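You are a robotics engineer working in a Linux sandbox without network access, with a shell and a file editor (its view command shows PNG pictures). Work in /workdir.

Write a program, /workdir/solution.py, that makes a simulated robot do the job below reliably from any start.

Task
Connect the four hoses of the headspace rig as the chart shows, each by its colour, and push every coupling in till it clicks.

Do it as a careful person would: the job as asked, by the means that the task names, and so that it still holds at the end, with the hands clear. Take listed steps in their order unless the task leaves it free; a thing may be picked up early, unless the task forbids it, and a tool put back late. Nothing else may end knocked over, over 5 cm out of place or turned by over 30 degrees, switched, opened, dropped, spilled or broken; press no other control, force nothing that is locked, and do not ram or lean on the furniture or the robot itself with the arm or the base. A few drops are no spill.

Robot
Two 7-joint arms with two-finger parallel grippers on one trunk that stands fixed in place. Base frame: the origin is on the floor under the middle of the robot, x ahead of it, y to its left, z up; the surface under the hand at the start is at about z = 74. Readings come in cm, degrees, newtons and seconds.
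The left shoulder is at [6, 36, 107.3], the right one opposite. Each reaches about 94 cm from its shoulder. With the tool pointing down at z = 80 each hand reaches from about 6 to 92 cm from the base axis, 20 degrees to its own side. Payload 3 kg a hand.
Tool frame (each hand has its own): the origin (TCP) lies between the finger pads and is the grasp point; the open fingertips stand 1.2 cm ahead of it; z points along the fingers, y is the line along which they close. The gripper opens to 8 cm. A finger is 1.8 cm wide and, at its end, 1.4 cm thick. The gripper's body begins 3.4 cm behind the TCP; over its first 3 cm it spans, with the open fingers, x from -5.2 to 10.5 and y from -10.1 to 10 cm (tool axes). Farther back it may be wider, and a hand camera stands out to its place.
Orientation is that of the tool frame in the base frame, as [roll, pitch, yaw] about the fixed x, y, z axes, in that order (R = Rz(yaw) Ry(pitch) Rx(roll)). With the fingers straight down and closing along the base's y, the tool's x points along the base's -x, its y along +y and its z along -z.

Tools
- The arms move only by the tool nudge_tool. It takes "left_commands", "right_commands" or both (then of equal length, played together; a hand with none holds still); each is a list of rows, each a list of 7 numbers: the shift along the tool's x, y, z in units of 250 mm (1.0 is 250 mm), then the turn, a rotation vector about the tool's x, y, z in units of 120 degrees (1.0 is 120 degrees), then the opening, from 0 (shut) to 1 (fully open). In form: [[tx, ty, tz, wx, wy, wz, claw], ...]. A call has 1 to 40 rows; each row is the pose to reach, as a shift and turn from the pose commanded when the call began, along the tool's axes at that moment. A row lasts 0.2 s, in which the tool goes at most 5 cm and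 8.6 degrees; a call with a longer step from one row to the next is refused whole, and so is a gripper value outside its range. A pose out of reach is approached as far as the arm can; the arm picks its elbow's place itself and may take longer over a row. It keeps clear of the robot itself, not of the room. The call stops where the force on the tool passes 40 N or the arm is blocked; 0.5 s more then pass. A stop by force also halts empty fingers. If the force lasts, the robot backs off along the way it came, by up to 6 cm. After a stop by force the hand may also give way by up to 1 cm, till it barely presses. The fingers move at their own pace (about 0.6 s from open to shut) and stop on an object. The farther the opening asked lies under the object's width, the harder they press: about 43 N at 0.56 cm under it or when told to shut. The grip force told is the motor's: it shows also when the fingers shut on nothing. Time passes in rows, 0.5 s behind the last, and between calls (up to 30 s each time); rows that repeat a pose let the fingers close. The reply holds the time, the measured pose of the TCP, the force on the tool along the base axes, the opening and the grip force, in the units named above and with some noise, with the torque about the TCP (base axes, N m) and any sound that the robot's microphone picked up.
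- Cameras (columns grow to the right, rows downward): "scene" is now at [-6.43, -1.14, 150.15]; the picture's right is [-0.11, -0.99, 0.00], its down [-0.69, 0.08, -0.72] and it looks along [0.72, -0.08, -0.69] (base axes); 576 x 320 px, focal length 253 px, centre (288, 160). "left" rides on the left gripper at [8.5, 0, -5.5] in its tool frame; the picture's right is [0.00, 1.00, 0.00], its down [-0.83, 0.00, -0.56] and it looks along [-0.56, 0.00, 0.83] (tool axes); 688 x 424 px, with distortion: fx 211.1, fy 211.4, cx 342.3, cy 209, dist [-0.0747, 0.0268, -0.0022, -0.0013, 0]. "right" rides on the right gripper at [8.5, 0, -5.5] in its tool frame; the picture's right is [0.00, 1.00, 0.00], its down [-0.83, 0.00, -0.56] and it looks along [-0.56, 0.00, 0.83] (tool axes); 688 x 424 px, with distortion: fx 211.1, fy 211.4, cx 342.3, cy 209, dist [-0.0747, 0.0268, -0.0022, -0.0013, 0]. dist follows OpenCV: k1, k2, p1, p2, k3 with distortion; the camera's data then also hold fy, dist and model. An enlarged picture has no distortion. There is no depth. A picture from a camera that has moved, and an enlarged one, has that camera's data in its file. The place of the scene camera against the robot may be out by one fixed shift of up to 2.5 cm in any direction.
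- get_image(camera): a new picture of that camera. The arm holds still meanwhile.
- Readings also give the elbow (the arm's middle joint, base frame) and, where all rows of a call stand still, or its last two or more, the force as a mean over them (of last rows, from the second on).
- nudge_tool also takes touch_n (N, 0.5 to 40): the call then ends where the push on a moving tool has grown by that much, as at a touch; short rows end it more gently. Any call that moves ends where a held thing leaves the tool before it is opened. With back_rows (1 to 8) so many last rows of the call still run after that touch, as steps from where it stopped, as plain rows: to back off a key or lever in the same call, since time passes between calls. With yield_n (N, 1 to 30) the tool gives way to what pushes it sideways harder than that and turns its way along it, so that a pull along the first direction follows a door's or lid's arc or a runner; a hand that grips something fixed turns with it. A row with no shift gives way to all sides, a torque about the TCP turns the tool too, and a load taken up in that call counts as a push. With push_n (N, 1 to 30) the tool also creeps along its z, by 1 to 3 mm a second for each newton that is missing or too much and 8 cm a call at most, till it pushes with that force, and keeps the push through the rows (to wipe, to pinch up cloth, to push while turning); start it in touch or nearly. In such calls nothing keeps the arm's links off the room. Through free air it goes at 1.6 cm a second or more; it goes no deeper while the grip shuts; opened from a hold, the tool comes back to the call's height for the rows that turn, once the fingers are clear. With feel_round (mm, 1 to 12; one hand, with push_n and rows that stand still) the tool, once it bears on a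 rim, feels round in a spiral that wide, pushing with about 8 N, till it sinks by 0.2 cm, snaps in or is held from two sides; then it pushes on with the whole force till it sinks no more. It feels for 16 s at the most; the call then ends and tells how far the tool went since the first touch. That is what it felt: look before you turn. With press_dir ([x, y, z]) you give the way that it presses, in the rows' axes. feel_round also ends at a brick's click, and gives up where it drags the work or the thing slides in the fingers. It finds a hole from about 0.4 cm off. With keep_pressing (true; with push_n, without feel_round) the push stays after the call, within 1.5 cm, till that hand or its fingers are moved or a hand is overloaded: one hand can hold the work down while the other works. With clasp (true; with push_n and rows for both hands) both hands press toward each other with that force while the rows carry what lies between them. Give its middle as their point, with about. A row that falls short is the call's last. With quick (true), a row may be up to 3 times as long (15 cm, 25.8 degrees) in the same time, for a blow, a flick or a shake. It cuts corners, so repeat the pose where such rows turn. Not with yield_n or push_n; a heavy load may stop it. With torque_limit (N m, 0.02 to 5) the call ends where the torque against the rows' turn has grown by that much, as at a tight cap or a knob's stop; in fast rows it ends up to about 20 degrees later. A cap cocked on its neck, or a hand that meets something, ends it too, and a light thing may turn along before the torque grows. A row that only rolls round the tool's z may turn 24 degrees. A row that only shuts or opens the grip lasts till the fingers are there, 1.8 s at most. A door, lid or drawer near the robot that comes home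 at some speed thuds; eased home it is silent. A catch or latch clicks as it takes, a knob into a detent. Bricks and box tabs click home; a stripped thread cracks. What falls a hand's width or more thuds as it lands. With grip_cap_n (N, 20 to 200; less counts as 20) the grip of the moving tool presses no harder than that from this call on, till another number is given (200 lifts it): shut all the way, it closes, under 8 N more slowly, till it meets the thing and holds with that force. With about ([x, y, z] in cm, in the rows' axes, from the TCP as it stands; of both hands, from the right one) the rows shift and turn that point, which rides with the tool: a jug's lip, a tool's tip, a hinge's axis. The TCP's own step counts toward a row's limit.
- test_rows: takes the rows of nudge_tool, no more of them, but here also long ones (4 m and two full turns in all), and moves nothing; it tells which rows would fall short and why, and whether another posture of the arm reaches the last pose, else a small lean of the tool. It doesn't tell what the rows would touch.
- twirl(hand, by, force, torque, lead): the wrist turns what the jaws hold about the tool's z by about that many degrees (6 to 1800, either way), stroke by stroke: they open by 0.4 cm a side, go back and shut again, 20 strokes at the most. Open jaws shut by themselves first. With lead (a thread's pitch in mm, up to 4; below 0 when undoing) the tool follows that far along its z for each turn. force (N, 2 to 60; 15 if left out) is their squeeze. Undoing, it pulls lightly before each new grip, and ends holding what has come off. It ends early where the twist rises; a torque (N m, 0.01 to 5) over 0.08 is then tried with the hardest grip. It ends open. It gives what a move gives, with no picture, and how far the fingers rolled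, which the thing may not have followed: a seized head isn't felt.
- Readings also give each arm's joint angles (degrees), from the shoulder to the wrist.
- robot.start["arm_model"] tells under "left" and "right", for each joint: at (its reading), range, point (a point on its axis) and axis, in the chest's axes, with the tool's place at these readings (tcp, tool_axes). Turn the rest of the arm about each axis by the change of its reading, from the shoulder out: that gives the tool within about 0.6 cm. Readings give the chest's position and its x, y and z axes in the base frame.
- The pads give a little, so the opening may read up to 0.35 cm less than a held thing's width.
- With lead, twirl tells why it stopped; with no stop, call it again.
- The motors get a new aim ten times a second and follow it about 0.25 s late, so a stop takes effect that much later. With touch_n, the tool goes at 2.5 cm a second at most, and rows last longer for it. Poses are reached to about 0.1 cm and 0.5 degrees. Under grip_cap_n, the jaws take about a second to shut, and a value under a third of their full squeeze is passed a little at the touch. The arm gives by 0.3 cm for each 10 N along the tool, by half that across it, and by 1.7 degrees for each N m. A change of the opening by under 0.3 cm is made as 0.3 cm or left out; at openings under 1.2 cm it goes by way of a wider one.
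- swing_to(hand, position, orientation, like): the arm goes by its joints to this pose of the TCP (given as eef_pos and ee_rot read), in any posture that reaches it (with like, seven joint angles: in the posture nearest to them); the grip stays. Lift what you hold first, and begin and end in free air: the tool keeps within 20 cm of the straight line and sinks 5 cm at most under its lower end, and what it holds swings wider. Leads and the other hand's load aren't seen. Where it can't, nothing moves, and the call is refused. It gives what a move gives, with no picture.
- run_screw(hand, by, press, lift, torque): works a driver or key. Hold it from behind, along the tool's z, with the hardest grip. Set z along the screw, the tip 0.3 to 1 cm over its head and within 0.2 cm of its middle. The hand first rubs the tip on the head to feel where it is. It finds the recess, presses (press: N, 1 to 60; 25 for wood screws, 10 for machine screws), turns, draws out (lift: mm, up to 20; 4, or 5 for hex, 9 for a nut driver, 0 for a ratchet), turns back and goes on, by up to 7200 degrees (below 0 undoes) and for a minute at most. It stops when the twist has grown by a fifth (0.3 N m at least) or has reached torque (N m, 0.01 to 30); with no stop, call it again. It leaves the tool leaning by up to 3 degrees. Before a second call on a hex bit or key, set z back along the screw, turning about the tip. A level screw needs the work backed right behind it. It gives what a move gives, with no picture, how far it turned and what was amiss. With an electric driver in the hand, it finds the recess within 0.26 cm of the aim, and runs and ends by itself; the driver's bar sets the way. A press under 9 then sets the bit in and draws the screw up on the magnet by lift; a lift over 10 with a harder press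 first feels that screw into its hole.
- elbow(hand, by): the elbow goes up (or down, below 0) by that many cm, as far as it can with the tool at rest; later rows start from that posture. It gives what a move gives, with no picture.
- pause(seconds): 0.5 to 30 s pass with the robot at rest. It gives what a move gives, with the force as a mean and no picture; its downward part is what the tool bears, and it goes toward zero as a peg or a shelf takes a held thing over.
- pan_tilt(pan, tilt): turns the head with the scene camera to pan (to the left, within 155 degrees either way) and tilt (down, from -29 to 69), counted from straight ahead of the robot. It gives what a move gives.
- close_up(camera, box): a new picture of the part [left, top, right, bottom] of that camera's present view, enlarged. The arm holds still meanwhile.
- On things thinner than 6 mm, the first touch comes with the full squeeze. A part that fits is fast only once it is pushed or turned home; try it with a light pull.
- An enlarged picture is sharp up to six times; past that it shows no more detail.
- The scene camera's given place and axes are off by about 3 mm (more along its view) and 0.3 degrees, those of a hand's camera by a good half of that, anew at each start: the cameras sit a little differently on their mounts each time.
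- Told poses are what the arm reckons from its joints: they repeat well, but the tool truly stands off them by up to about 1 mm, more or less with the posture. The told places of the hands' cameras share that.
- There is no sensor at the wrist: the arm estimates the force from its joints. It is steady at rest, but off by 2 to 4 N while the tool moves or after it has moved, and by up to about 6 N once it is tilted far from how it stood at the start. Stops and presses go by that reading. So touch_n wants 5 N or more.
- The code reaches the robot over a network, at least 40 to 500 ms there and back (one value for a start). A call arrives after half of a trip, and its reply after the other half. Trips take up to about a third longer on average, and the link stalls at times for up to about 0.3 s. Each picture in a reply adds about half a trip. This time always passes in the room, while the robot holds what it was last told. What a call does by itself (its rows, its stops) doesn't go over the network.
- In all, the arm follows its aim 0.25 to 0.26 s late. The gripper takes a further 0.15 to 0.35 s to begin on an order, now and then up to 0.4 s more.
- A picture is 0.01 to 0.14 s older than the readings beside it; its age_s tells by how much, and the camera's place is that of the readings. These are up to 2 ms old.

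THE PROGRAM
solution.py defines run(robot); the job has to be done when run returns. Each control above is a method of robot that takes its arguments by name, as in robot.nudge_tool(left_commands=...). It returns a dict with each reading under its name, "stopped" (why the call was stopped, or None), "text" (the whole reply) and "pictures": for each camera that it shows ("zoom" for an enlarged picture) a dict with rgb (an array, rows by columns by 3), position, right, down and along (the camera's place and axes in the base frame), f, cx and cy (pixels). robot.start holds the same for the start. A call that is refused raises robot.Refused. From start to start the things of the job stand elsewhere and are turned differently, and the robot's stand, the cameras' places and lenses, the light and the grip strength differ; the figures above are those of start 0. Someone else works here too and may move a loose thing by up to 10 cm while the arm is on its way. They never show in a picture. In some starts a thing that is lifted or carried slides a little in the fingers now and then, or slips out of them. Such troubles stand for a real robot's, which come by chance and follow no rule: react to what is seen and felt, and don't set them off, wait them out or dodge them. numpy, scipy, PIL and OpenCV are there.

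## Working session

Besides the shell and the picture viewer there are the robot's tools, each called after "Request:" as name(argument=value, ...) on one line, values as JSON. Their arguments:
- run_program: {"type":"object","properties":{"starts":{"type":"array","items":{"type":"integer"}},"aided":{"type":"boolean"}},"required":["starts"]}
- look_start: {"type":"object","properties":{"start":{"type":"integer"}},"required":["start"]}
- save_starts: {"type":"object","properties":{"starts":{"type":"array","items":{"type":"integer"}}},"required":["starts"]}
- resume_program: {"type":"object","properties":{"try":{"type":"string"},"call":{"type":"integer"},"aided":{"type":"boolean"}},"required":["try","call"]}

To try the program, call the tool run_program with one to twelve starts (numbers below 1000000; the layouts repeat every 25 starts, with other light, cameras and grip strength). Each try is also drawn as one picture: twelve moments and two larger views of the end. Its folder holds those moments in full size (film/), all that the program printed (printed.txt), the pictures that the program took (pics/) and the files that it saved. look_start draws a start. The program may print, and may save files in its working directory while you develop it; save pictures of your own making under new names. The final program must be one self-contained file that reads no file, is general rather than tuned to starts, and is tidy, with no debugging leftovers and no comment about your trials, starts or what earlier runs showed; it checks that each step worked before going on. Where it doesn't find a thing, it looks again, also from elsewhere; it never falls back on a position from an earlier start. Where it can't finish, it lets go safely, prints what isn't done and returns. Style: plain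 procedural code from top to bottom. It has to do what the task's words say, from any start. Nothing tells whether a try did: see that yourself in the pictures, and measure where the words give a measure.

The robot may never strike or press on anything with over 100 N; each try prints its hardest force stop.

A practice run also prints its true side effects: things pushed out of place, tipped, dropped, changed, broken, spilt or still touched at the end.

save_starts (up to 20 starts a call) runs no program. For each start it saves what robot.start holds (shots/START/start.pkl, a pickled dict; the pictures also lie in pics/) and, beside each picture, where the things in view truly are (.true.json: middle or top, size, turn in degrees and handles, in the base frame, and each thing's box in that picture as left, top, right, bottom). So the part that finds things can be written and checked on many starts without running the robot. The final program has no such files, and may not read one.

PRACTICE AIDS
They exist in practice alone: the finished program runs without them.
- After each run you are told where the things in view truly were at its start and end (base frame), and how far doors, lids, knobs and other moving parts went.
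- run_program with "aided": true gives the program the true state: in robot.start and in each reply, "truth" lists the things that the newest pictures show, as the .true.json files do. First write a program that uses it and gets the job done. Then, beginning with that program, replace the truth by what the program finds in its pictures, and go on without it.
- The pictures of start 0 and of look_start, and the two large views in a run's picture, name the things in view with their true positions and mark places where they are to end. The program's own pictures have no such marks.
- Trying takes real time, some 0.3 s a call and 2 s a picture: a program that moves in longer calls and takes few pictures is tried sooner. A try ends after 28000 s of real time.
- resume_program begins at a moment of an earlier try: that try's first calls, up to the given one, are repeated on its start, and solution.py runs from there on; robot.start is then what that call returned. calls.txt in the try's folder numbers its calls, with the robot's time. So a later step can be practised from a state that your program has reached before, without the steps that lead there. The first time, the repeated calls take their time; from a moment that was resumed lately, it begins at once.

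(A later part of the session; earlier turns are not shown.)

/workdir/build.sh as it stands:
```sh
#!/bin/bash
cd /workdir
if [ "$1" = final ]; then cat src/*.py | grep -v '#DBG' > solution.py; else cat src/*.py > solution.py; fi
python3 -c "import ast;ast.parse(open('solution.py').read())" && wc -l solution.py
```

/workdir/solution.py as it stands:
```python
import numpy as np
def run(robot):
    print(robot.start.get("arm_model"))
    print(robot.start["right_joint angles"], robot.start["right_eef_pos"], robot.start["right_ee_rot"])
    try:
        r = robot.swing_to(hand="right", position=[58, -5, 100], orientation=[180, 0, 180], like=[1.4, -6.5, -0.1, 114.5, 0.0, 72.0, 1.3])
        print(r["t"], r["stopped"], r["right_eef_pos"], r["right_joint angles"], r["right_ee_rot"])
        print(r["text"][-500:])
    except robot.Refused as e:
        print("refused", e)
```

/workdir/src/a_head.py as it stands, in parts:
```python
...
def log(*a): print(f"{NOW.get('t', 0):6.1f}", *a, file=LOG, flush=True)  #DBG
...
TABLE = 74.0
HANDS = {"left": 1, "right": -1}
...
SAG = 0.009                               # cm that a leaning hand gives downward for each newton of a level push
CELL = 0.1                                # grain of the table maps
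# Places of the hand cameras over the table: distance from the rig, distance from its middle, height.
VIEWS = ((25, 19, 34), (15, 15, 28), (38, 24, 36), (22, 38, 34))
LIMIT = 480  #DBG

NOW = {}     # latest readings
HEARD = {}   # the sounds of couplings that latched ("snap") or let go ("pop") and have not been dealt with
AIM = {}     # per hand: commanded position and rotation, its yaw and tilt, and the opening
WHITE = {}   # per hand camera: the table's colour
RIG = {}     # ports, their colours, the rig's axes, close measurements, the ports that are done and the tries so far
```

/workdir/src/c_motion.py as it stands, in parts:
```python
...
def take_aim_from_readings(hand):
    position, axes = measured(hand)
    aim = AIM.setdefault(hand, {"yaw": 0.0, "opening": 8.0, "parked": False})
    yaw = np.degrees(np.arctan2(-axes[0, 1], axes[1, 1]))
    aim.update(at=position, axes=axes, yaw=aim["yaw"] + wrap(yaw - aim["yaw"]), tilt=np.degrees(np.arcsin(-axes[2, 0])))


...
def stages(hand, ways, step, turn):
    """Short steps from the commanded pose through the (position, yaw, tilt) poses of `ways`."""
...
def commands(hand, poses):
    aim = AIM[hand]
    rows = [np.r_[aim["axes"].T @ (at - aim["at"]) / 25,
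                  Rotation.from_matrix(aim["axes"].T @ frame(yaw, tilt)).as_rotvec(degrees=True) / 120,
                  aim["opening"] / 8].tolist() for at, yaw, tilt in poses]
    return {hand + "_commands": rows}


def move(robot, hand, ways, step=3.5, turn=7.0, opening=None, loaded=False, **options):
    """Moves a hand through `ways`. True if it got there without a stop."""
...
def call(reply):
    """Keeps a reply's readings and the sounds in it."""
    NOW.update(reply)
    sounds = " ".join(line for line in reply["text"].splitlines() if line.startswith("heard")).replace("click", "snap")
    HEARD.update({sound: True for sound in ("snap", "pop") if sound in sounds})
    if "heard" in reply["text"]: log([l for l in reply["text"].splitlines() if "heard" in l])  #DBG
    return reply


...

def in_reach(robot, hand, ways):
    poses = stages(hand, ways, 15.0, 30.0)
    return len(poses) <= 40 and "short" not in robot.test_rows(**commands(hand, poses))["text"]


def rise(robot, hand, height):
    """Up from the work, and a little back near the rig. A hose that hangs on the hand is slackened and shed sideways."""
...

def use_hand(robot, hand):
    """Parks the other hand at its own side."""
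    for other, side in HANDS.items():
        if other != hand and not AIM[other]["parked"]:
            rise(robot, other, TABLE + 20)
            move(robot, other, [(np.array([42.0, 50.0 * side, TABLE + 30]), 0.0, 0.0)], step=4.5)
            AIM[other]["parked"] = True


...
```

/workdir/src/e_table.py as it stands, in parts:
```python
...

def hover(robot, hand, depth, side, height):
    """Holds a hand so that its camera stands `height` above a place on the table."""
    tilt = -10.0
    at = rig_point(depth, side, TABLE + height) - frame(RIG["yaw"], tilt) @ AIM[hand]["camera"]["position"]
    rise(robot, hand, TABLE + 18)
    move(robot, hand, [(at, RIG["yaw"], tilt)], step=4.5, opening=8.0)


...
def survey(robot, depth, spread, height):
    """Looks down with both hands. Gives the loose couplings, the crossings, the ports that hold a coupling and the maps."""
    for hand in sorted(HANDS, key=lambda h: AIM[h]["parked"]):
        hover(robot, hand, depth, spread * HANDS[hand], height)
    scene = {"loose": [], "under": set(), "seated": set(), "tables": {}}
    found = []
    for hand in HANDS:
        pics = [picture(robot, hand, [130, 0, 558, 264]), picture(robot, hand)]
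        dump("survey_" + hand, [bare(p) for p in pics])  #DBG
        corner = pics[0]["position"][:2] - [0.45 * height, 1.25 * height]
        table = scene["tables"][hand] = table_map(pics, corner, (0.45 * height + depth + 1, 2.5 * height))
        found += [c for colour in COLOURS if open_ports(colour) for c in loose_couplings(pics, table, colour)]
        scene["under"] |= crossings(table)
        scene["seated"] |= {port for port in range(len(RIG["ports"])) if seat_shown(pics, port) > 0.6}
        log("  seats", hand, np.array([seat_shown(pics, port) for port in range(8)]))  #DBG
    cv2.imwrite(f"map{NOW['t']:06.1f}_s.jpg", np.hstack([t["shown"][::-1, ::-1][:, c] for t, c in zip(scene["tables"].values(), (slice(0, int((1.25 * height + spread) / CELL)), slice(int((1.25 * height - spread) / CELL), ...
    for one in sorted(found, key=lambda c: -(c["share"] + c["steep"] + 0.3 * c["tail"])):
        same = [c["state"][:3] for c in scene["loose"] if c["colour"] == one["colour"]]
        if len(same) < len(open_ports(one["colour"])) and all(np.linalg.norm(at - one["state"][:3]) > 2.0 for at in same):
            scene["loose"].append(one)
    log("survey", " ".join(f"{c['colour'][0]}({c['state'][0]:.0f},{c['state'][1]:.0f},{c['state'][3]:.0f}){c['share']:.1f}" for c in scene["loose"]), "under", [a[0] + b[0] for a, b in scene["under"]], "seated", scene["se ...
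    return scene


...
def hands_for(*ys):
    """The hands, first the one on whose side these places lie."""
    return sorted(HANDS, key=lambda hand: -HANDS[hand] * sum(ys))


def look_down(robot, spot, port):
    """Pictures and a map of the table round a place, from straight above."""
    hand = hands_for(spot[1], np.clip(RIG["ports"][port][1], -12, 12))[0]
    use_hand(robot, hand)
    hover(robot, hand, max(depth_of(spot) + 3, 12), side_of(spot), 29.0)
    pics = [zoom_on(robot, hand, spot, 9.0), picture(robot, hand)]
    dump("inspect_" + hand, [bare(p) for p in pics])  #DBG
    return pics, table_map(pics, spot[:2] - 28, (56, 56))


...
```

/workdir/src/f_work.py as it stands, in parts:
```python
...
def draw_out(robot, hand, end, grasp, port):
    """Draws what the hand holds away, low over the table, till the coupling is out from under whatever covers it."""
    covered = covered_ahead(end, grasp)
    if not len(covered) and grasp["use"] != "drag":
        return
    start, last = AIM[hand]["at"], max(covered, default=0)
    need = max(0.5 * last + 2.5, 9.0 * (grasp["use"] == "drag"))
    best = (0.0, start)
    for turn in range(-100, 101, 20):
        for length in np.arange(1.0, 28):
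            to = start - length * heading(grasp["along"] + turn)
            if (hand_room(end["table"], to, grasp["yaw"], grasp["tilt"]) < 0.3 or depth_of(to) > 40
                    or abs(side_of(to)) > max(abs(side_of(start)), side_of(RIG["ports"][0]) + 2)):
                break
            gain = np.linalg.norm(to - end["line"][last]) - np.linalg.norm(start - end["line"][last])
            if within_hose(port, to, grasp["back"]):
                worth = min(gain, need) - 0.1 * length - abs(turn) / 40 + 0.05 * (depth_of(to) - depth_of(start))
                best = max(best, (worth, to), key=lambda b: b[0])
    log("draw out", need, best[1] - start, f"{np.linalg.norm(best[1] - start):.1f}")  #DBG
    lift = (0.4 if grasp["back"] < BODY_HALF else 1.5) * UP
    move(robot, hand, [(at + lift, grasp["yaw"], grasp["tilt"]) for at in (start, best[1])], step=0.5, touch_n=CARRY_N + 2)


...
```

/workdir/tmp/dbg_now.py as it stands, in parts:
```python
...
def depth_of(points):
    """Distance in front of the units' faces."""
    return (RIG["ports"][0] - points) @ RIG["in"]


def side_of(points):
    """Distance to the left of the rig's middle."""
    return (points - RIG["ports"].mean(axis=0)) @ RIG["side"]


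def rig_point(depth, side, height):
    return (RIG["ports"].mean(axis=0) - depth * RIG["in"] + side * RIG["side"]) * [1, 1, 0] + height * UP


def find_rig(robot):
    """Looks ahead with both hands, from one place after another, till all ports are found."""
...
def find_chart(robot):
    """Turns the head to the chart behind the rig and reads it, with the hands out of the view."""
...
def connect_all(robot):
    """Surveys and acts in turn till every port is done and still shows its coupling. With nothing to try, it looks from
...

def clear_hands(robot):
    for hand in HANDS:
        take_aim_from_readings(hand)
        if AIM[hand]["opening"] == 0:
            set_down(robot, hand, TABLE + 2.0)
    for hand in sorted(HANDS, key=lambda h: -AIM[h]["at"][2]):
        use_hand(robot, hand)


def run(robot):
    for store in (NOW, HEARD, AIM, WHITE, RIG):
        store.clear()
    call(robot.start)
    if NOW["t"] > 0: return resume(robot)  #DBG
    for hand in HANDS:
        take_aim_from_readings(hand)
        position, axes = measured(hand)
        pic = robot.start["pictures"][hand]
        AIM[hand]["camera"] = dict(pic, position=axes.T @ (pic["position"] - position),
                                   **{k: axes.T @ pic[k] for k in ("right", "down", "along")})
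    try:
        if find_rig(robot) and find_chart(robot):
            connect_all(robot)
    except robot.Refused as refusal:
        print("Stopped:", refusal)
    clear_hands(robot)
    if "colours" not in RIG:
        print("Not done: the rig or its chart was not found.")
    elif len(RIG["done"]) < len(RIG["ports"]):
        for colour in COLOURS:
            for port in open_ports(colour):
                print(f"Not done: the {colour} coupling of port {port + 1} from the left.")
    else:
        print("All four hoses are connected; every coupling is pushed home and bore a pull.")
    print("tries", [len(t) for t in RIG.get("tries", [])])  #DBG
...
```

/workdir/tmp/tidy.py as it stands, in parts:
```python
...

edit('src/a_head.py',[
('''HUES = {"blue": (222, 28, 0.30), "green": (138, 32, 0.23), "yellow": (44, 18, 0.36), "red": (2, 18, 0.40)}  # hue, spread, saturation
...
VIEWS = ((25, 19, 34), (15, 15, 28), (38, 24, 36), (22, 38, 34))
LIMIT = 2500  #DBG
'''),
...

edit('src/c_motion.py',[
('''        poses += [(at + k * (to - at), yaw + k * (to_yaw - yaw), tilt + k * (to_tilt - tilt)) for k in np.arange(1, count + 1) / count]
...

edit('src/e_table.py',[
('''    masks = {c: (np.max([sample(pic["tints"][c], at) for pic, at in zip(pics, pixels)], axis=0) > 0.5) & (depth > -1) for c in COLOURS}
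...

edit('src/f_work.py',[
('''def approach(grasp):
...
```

```bash
cd /workdir && rm -rf tmp/src_v5 && cp -r src tmp/src_v5 && python3 - <<'E'
import re
def sub(path, old, new):
    s=open(path).read()
    assert s.count(old)==1, (path, old, s.count(old))
    open(path,'w').write(s.replace(old,new))

sub('src/a_head.py','LIMIT = 480','LIMIT = 2500')
sub('src/a_head.py','''CELL = 0.1  ''','''WRIST_BACK, WRIST_OUT = 20.7, 8.8         # the wrist's centre: behind the TCP, and off the tool's axis
BENT_REACH = 69.0                         # from shoulder to wrist; an elbow that goes straighter may lock
CELL = 0.1  ''')
sub('src/a_head.py','''AIM = {}     # per hand: commanded position and rotation, its yaw and tilt, and the opening''',
'''AIM = {}     # per hand: commanded position and rotation, its yaw and tilt, the opening, and its camera's place on it''')
sub('src/c_motion.py','''def in_reach(robot, hand, ways):
    poses = stages(hand, ways, 15.0, 30.0)
    return len(poses) <= 40 and "short" not in robot.test_rows(**commands(hand, poses))["text"]
''','''def elbow_bent(robot, hand, at, yaw, tilt):
    """True if the arm reaches this pose without stretching out."""
    along = frame(yaw, tilt)[:, 2]
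    span = at - WRIST_BACK * along - NOW["chest position"] - robot.start["arm_model"][hand]["point"][0]
    return np.hypot(span @ along, np.linalg.norm(np.cross(span, along)) - WRIST_OUT) < BENT_REACH


def in_reach(robot, hand, ways):
    poses = stages(hand, ways, 15.0, 30.0)
    return (len(poses) <= 40 and all(elbow_bent(robot, hand, *way) for way in ways)
            and "short" not in robot.test_rows(**commands(hand, poses))["text"])
''')
sub('src/c_motion.py','''def use_hand(robot, hand):
    """Parks the other hand at its own side."""
    for other, side in HANDS.items():
        if other != hand and not AIM[other]["parked"]:
            rise(robot, other, TABLE + 20)
            move(robot, other, [(np.array([42.0, 50.0 * side, TABLE + 30]), 0.0, 0.0)], step=4.5)
            AIM[other]["parked"] = True
''','''def fly(robot, hand, at, yaw, tilt):
    """Takes the empty hand up and through free air to a pose; if the arm sticks at a joint's end, it swings there."""
    rise(robot, hand, TABLE + 19)
    move(robot, hand, [(at, yaw, tilt)], step=4.5, opening=8.0)
    if np.linalg.norm(AIM[hand]["at"] - at) > 5 and not NOW["stopped"]:
        log("SWING", hand, AIM[hand]["at"], at, NOW[hand + "_joint angles"])  #DBG
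        orientation = Rotation.from_matrix(frame(yaw, tilt)).as_euler("xyz", degrees=True).tolist()
        call(robot.swing_to(hand=hand, position=at.tolist(), orientation=orientation, like=robot.start[hand + "_joint angles"]))
        take_aim_from_readings(hand)


def use_hand(robot, hand):
    """Parks the other hand at its own side."""
    for other, side in HANDS.items():
        if other != hand and not AIM[other]["parked"]:
            fly(robot, other, np.array([42.0, 50.0 * side, TABLE + 30]), 0.0, 0.0)
            AIM[other]["parked"] = True
''')
sub('src/c_motion.py','''    if "heard" in reply["text"]: log(''','''    for h in HANDS:  #DBG
        if reply.get(h + "_joint angles", [99] * 4)[3] < 56: log("STRAIGHT", h, reply[h + "_joint angles"], reply[h + "_eef_pos"])  #DBG
    if "heard" in reply["text"]: log(''')
sub('src/e_table.py','''def hover(robot, hand, depth, side, height):
    """Holds a hand so that its camera stands `height` above a place on the table."""
    tilt = -10.0
    at = rig_point(depth, side, TABLE + height) - frame(RIG["yaw"], tilt) @ AIM[hand]["camera"]["position"]
    rise(robot, hand, TABLE + 18)
    move(robot, hand, [(at, RIG["yaw"], tilt)], step=4.5, opening=8.0)
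''','''def hover_pose(hand, depth, side, height):
    """The pose in which a hand's camera stands `height` above a place on the table."""
    tilt = -10.0
    return rig_point(depth, side, TABLE + height) - frame(RIG["yaw"], tilt) @ AIM[hand]["camera"]["position"], RIG["yaw"], tilt
''')
sub('src/e_table.py','''        hover(robot, hand, depth, spread * HANDS[hand], height)
''','''        fly(robot, hand, *hover_pose(hand, depth, spread * HANDS[hand], height))
''')
sub('src/e_table.py','''    hand = hands_for(spot[1], np.clip(RIG["ports"][port][1], -12, 12))[0]
    use_hand(robot, hand)
    hover(robot, hand, max(depth_of(spot) + 3, 12), side_of(spot), 29.0)
''','''    poses = {hand: hover_pose(hand, max(depth_of(spot) + 3, 12), side_of(spot), 29.0) for hand in HANDS}
    hand = hands_for(spot[1], np.clip(RIG["ports"][port][1], -12, 12))[0]
    if not elbow_bent(robot, hand, *poses[hand]):
        hand = hands_for(spot[1])[0]
    use_hand(robot, hand)
    fly(robot, hand, *poses[hand])
''')
sub('src/f_work.py','''                    or abs(side_of(to)) > max(abs(side_of(start)), side_of(RIG["ports"][0]) + 2)):
''','''                    or abs(side_of(to)) > max(abs(side_of(start)), side_of(RIG["ports"][0]) + 2)
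                    or not elbow_bent(robot, hand, to, grasp["yaw"], grasp["tilt"])):
''')
E
python3 - <<'E'
import numpy as np
from scipy.spatial.transform import Rotation
def frame(yaw, tilt): return Rotation.from_euler("ZY", [yaw, -tilt], degrees=True).as_matrix() @ np.diag([-1.0, 1.0, -1.0])
def d(at,yaw,tilt,sh=np.array([6,-36,107.3])):
    a=frame(yaw,tilt)[:,2]; s=np.array(at)-20.7*a-sh
    return np.hypot(s@a,np.linalg.norm(np.cross(s,a))-8.8)
def q4(dd):
    c=(dd**2-32.66**2-39.28**2)/(2*32.66*39.28)
    return 26.76+np.degrees(np.arccos(min(c,1)))
cam=np.array([8.5,0,-5.5])
for y in (-6,-3,0,2,4.6):
    at=np.array([63.8,y,103])-frame(0,-10)@cam
    print('hover',y,at.round(1),round(d(at,0,-10),1),round(q4(d(at,0,-10))))
for y in (0,5,10,15):
    print('plug',y,round(d([74.2,y,79],0,22),1), round(d([74.2,y,79],0,14),1), round(d([74.2,y,79],0,36),1))
print(d([58.49,-34.81,114.9],0,0), q4(d([58.49,-34.81,114.9],0,0)))
E
grep -h "^ *[0-9.]* rig" runs/019_start*/log.txt | cut -c1-140 | head -12
```

```text
hover -6 [71.2 -6.  96.1] 67.2 69
hover -3 [71.2 -3.  96.1] 68.4 63
hover 0 [71.2  0.  96.1] 69.8 55
hover 2 [71.2  2.  96.1] 70.7 48
hover 4.6 [71.2  4.6 96.1] 72.0 27
plug 0 63.1 64.9 61.0
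plug 5 65.7 67.5 63.6
plug 10 68.6 70.2 66.4
plug 15 71.6 73.2 69.5
52.06615810623498 114.49750339616085
   3.7 rig [ 25.07  19.49   9.81  -1.91  -7.52 -19.27 -29.03 -34.67] [75.97 76.11] 77.90546214055239 {'left': array([149., 170., 154.]), 'ri
   4.3 rig [ 15.29   9.65  -0.08 -11.83 -17.45 -29.2  -38.93 -44.57] [76.16 76.09] 78.11732415278095 {'left': array([117.5, 132. , 116. ]), 
   3.8 rig [ 25.26  19.7   10.09  -1.53  -7.11 -18.84 -28.54 -34.14] [76.17 76.33] 78.0487591926734 {'left': array([165., 180., 159.]), 'rig
   3.7 rig [ 25.42  19.82  10.08  -1.66  -7.27 -18.97 -28.67 -34.27] [75.68 75.88] 77.9185211660508 {'left': array([143., 164., 147.]), 'rig
   3.9 rig [ 15.1    9.45  -0.28 -12.02 -17.64 -29.34 -39.07 -44.71] [76.04 75.93] 78.08609365762015 {'left': array([144., 162., 145.]), 'ri
   3.4 rig [ 25.46  19.86  10.22  -1.47  -7.09 -18.89 -28.63 -34.25] [75.69 75.77] 78.15487780583152 {'left': array([182., 190., 162.]), 'ri
   4.0 rig [ 20.18  14.54   4.93  -6.78 -12.41 -24.16 -33.74 -39.25] [76.4 75.3] 77.89888721175294 {'left': array([135. , 148.5, 127.5]), 'r
   3.3 rig [ 15.22   9.65  -0.02 -11.71 -17.33 -28.96 -38.58 -44.12] [76.08 75.8 ] 77.783151618208 {'left': array([138., 155., 134.]), 'righ
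   3.2 rig [ 25.5   19.87  10.16  -1.57  -7.2  -19.   -28.77 -34.42] [76.37 76.38] 77.7126087696067 {'left': array([136. , 150.5, 134. ]), '
   3.8 rig [ 24.91  19.36   9.69  -1.96  -7.54 -19.21 -28.88 -34.47] [75.91 75.99] 78.38381537998109 {'left': array([134., 153., 137.]), 'ri
   3.4 rig [ 30.63  24.95  15.14   3.36  -2.32 -14.14 -23.98 -29.62] [76.34 76.11] 77.98415622851165 {'left': array([132., 163., 151.]), 'ri
   3.4 rig [ 25.6   19.91  10.29  -1.42  -7.07 -18.99 -28.74 -34.37] [76.57 75.98] 78.23012914296402 {'left': array([146.5, 161. , 136. ]), 
```

```bash
cd /workdir && grep -H -A2 "SHORT" runs/01[0-9]_start*/log.txt runs/02[0-9]_start*/log.txt | cut -c1-260 | head -60
```

```text
runs/015_start25/log.txt:  23.3 SHORT left [68.16 -9.26 96.57] [ 69.44 -11.97  96.11] [0.06 0.   0.22]  139.21]
runs/015_start25/log.txt-left joints allow a turn about the tool's z of: [240.0, -80.0]
runs/015_start25/log.txt-chest position: [0.01, 0.0, 107.32]
--
runs/015_start28/log.txt: 324.5 SHORT left [70.83 -5.12 96.47] [71.43 -5.95 96.19] [ 0.21  0.1  -0.07]  139.02]
runs/015_start28/log.txt-left joints allow a turn about the tool's z of: [240.0, -90.0]
runs/015_start28/log.txt-chest position: [0.0, 0.01, 107.32]
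--
runs/015_start32/log.txt: 339.4 SHORT right [71.01  4.83 96.19] [71.51  5.83 96.14] [0.07 0.1  0.14] right joints allow a turn about the tool's z of: [90.0, -240.0]
runs/015_start32/log.txt-chest position: [-0.0, -0.0, 107.29]
runs/015_start32/log.txt-chest axes: [[1.0, 0.0001, 0.0], [-0.0001, 1.0, 0.0], [0.0, 0.0, 1.0]]
--
runs/016_start32/log.txt: 441.6 SHORT left [69.79 -6.64 96.77] [71.52 -9.74 96.16] [-0.11 -0.    0.05] 139.19]
runs/016_start32/log.txt-left joints allow a turn about the tool's z of: [240.0, -90.0]
runs/016_start32/log.txt-chest position: [-0.0, 0.01, 107.29]
--
runs/019_start75/log.txt:  27.6 SHORT left [68.5  -8.73 96.59] [ 69.67 -11.65  96.14] [0.29 0.   0.05] , 139.09]
runs/019_start75/log.txt-left joints allow a turn about the tool's z of: [250.0, -80.0]
runs/019_start75/log.txt-chest position: [0.02, 0.0, 107.3]
--
runs/019_start77/log.txt: 434.0 SHORT right [70.91  4.99 96.34] [71.44  6.32 96.15] [-0.03 -0.1   0.19] right joints allow a turn about the tool's z of: [90.0, -240.0]
runs/019_start77/log.txt-chest position: [0.01, -0.01, 107.3]
runs/019_start77/log.txt-chest axes: [[1.0, 0.0001, 0.0], [-0.0001, 1.0, 0.0], [0.0, 0.0, 1.0]]
--
runs/019_start78/log.txt: 309.9 SHORT left [70.58 -5.44 96.27] [71.13 -6.33 96.18] [-0.06  0.1  -0.23]  138.99]
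runs/019_start78/log.txt-left joints allow a turn about the tool's z of: [240.0, -90.0]
runs/019_start78/log.txt-chest position: [0.0, -0.01, 107.3]
--
runs/019_start85/log.txt: 443.8 SHORT left [63.64  8.28 90.94] [63.57  8.23 92.  ] [0.64 0.4  0.21] 
runs/019_start85/log.txt- 445.1 STOP left stopped in row 4 (left hand): the force on the tool passed its limit at 48 N (the readings are from after the stop); the commanded pose is now the measured one [66.94  6.14 91.84] aim [71.02  3.45 96.14] F [  0.8   1. 
runs/019_start85/log.txt- 445.1 inspect green [ 68.22   3.62  74.75 -62.46  -0.17] [([74.3, 19.7, 78.3], 0.0, 87), ([67.7, 3.4, 75.5], -55.0, 58)]
--
runs/019_start85/log.txt: 448.8 SHORT left [66.56  8.51 82.34] [66.23  8.28 81.3 ] [-2.    0.01 -0.42] 
runs/019_start85/log.txt- 455.0   seats left [1.   1.   1.   0.   1.   0.96 0.89 0.81]
runs/019_start85/log.txt- 455.0   seats right [1.   1.   1.   0.   1.   1.   1.   0.96]
--
runs/023_start102/log.txt: 426.6 SHORT right [71.06  4.63 96.43] [71.67  6.28 96.13] [ 0.1 -0.2 -0. ] ight joints allow a turn about the tool's z of: [90.0, -240.0]
runs/023_start102/log.txt-chest position: [-0.01, 0.01, 107.32]
runs/023_start102/log.txt-chest axes: [[1.0, 0.0, 0.0001], [0.0, 1.0, 0.0], [-0.0001, 0.0, 1.0]]
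--
runs/023_start137/log.txt: 296.5 SHORT right [70.11  6.49 96.29] [71.36  9.07 96.1 ] [-0.02 -0.2   0.1 ] grees)
runs/023_start137/log.txt-right joints allow a turn about the tool's z of: [20.0, -240.0]
runs/023_start137/log.txt-chest position: [0.01, -0.01, 107.3]
--
runs/023_start137/log.txt: 397.1 SHORT right [70.69  5.38 96.04] [71.37 10.71 96.1 ] [ 0.25 -0.2  -0.3 ] oints allow a turn about the tool's z of: [90.0, -240.0]
runs/023_start137/log.txt-chest position: [-0.0, 0.01, 107.32]
runs/023_start137/log.txt-chest axes: [[1.0, 0.0, 0.0001], [0.0, 1.0, 0.0001], [-0.0001, -0.0001, 1.0]]
--
runs/023_start137/log.txt: 398.8 SHORT right [70.74  5.34 96.  ] [71.36  8.4  96.1 ] [ 0.25 -0.1  -0.3 ] grees)
runs/023_start137/log.txt-right joints allow a turn about the tool's z of: [90.0, -240.0]
runs/023_start137/log.txt-chest position: [0.01, 0.01, 107.32]
```

```bash
cd /workdir && python3 - <<'E'
def sub(path, old, new):
    s=open(path).read()
    assert s.count(old)==1, (path, old, s.count(old))
    open(path,'w').write(s.replace(old,new))
sub('src/c_motion.py','''    """Takes the empty hand up and through free air to a pose; if the arm sticks at a joint's end, it swings there."""''',
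'''    """Takes the empty hand up and through free air to a pose; an arm whose elbow has locked straight swings there."""''')
sub('src/c_motion.py','''    if np.linalg.norm(AIM[hand]["at"] - at) > 5 and not NOW["stopped"]:
''','''    if NOW[hand + "_joint angles"][3] < 30:
''')
sub('src/f_work.py','''def clear_hands(robot):
''','''def do_job(robot):
    if find_rig(robot) and find_chart(robot):
        connect_all(robot)


def clear_hands(robot):
''')
sub('src/f_work.py','''    try:
        if find_rig(robot) and find_chart(robot):
            connect_all(robot)
    except robot.Refused as refusal:
        print("Stopped:", refusal)
    clear_hands(robot)
''','''    for part in (do_job, clear_hands):
        try:
            part(robot)
        except robot.Refused as refusal:
            print("Stopped:", refusal)
''')
E
./build.sh && cp solution.py tmp/dbg_now.py && cat >> solution.py <<'E'

def resume(robot):
    for hand in HANDS:
        take_aim_from_readings(hand)
    robot.start["right_joint angles"] = [1.4, -6.5, -0.1, 114.5, 0.0, 72.0, 1.3]
    print(NOW["right_joint angles"])
    use_hand(robot, "left")
    print(NOW["t"], NOW["right_eef_pos"], NOW["right_joint angles"], AIM["right"]["at"], AIM["right"]["yaw"])
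E
```

```text
1402 solution.py
```

Request:
resume_program(try="027_start21", call=150)

```text
start 21: the program ran to its end; ended at 253 s after 2 calls; force stops 0; side effects: none; picture: runs/031_start21/film.png
truly, at the start (base frame, cm): blue hose middle [55.4, -7.1, 74.4]; blue hose coupling middle [67.0, -1.6, 74.7], turned -88.0 degrees; blue hose coupling middle [67.4, -11.6, 74.7], turned -88.0 degrees; green hose middle [58.3, 27.7, 74.4]; green hose coupling middle [68.8, 35.1, 74.7], turned -78.0 degrees; green hose coupling middle [71.0, 25.3, 74.7], turned -78.0 degrees; yellow hose middle [56.2, 7.3, 74.4]; yellow hose coupling middle [66.8, 14.4, 74.7], turned -79.0 degrees; yellow hose coupling middle [68.7, 4.6, 74.7], turned -79.0 degrees; red hose middle [45.5, -29.2, 74.4]; red hose coupling middle [52.9, -18.7, 74.7], turned -58.0 degrees; red hose coupling middle [58.3, -27.2, 74.7], turned -58.0 degrees
truly, at the end (base frame, cm): blue hose middle [62.9, 22.7, 76.4]; blue hose coupling middle [74.4, 30.3, 78.2], turned -89.0 degrees; blue hose coupling middle [74.4, 15.0, 78.2], turned -90.0 degrees; green hose middle [58.3, 27.7, 74.4]; green hose coupling middle [68.8, 35.1, 74.7], turned -78.0 degrees; green hose coupling middle [71.0, 25.3, 74.7], turned -78.0 degrees; yellow hose middle [56.2, 7.3, 74.4]; yellow hose coupling middle [66.8, 14.4, 74.7], turned -79.0 degrees; yellow hose coupling middle [68.8, 4.6, 74.7], turned -82.0 degrees; red hose middle [62.9, -21.6, 76.2]; red hose coupling middle [74.4, -14.0, 78.2], turned -90.0 degrees; red hose coupling middle [74.3, -29.3, 78.2], turned -91.0 degrees; leather sleeve middle [55.0, -52.5, 75.8], turned -90.0 degrees; gold shoulder plate middle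 [52.0, -60.5, 74.6], turned -90.0 degrees; square flacon middle [65.0, -51.5, 78.5], turned -90.0 degrees; blue neck insert middle [61.0, -60.5, 74.7], turned -90.0 degrees
[26.7, 79.8, 52.5, 6.1, -47.1, 103.7, 32.8]
253.1 [42.02, -49.99, 104.03] [-29.4, -26.6, 8.0, 150.3, 4.2, 56.1, -24.4] [ 42.02 -49.99 104.03] -0.10017453301381352
```

```bash
cd /workdir && ./build.sh
```

```text
1402 solution.py
```

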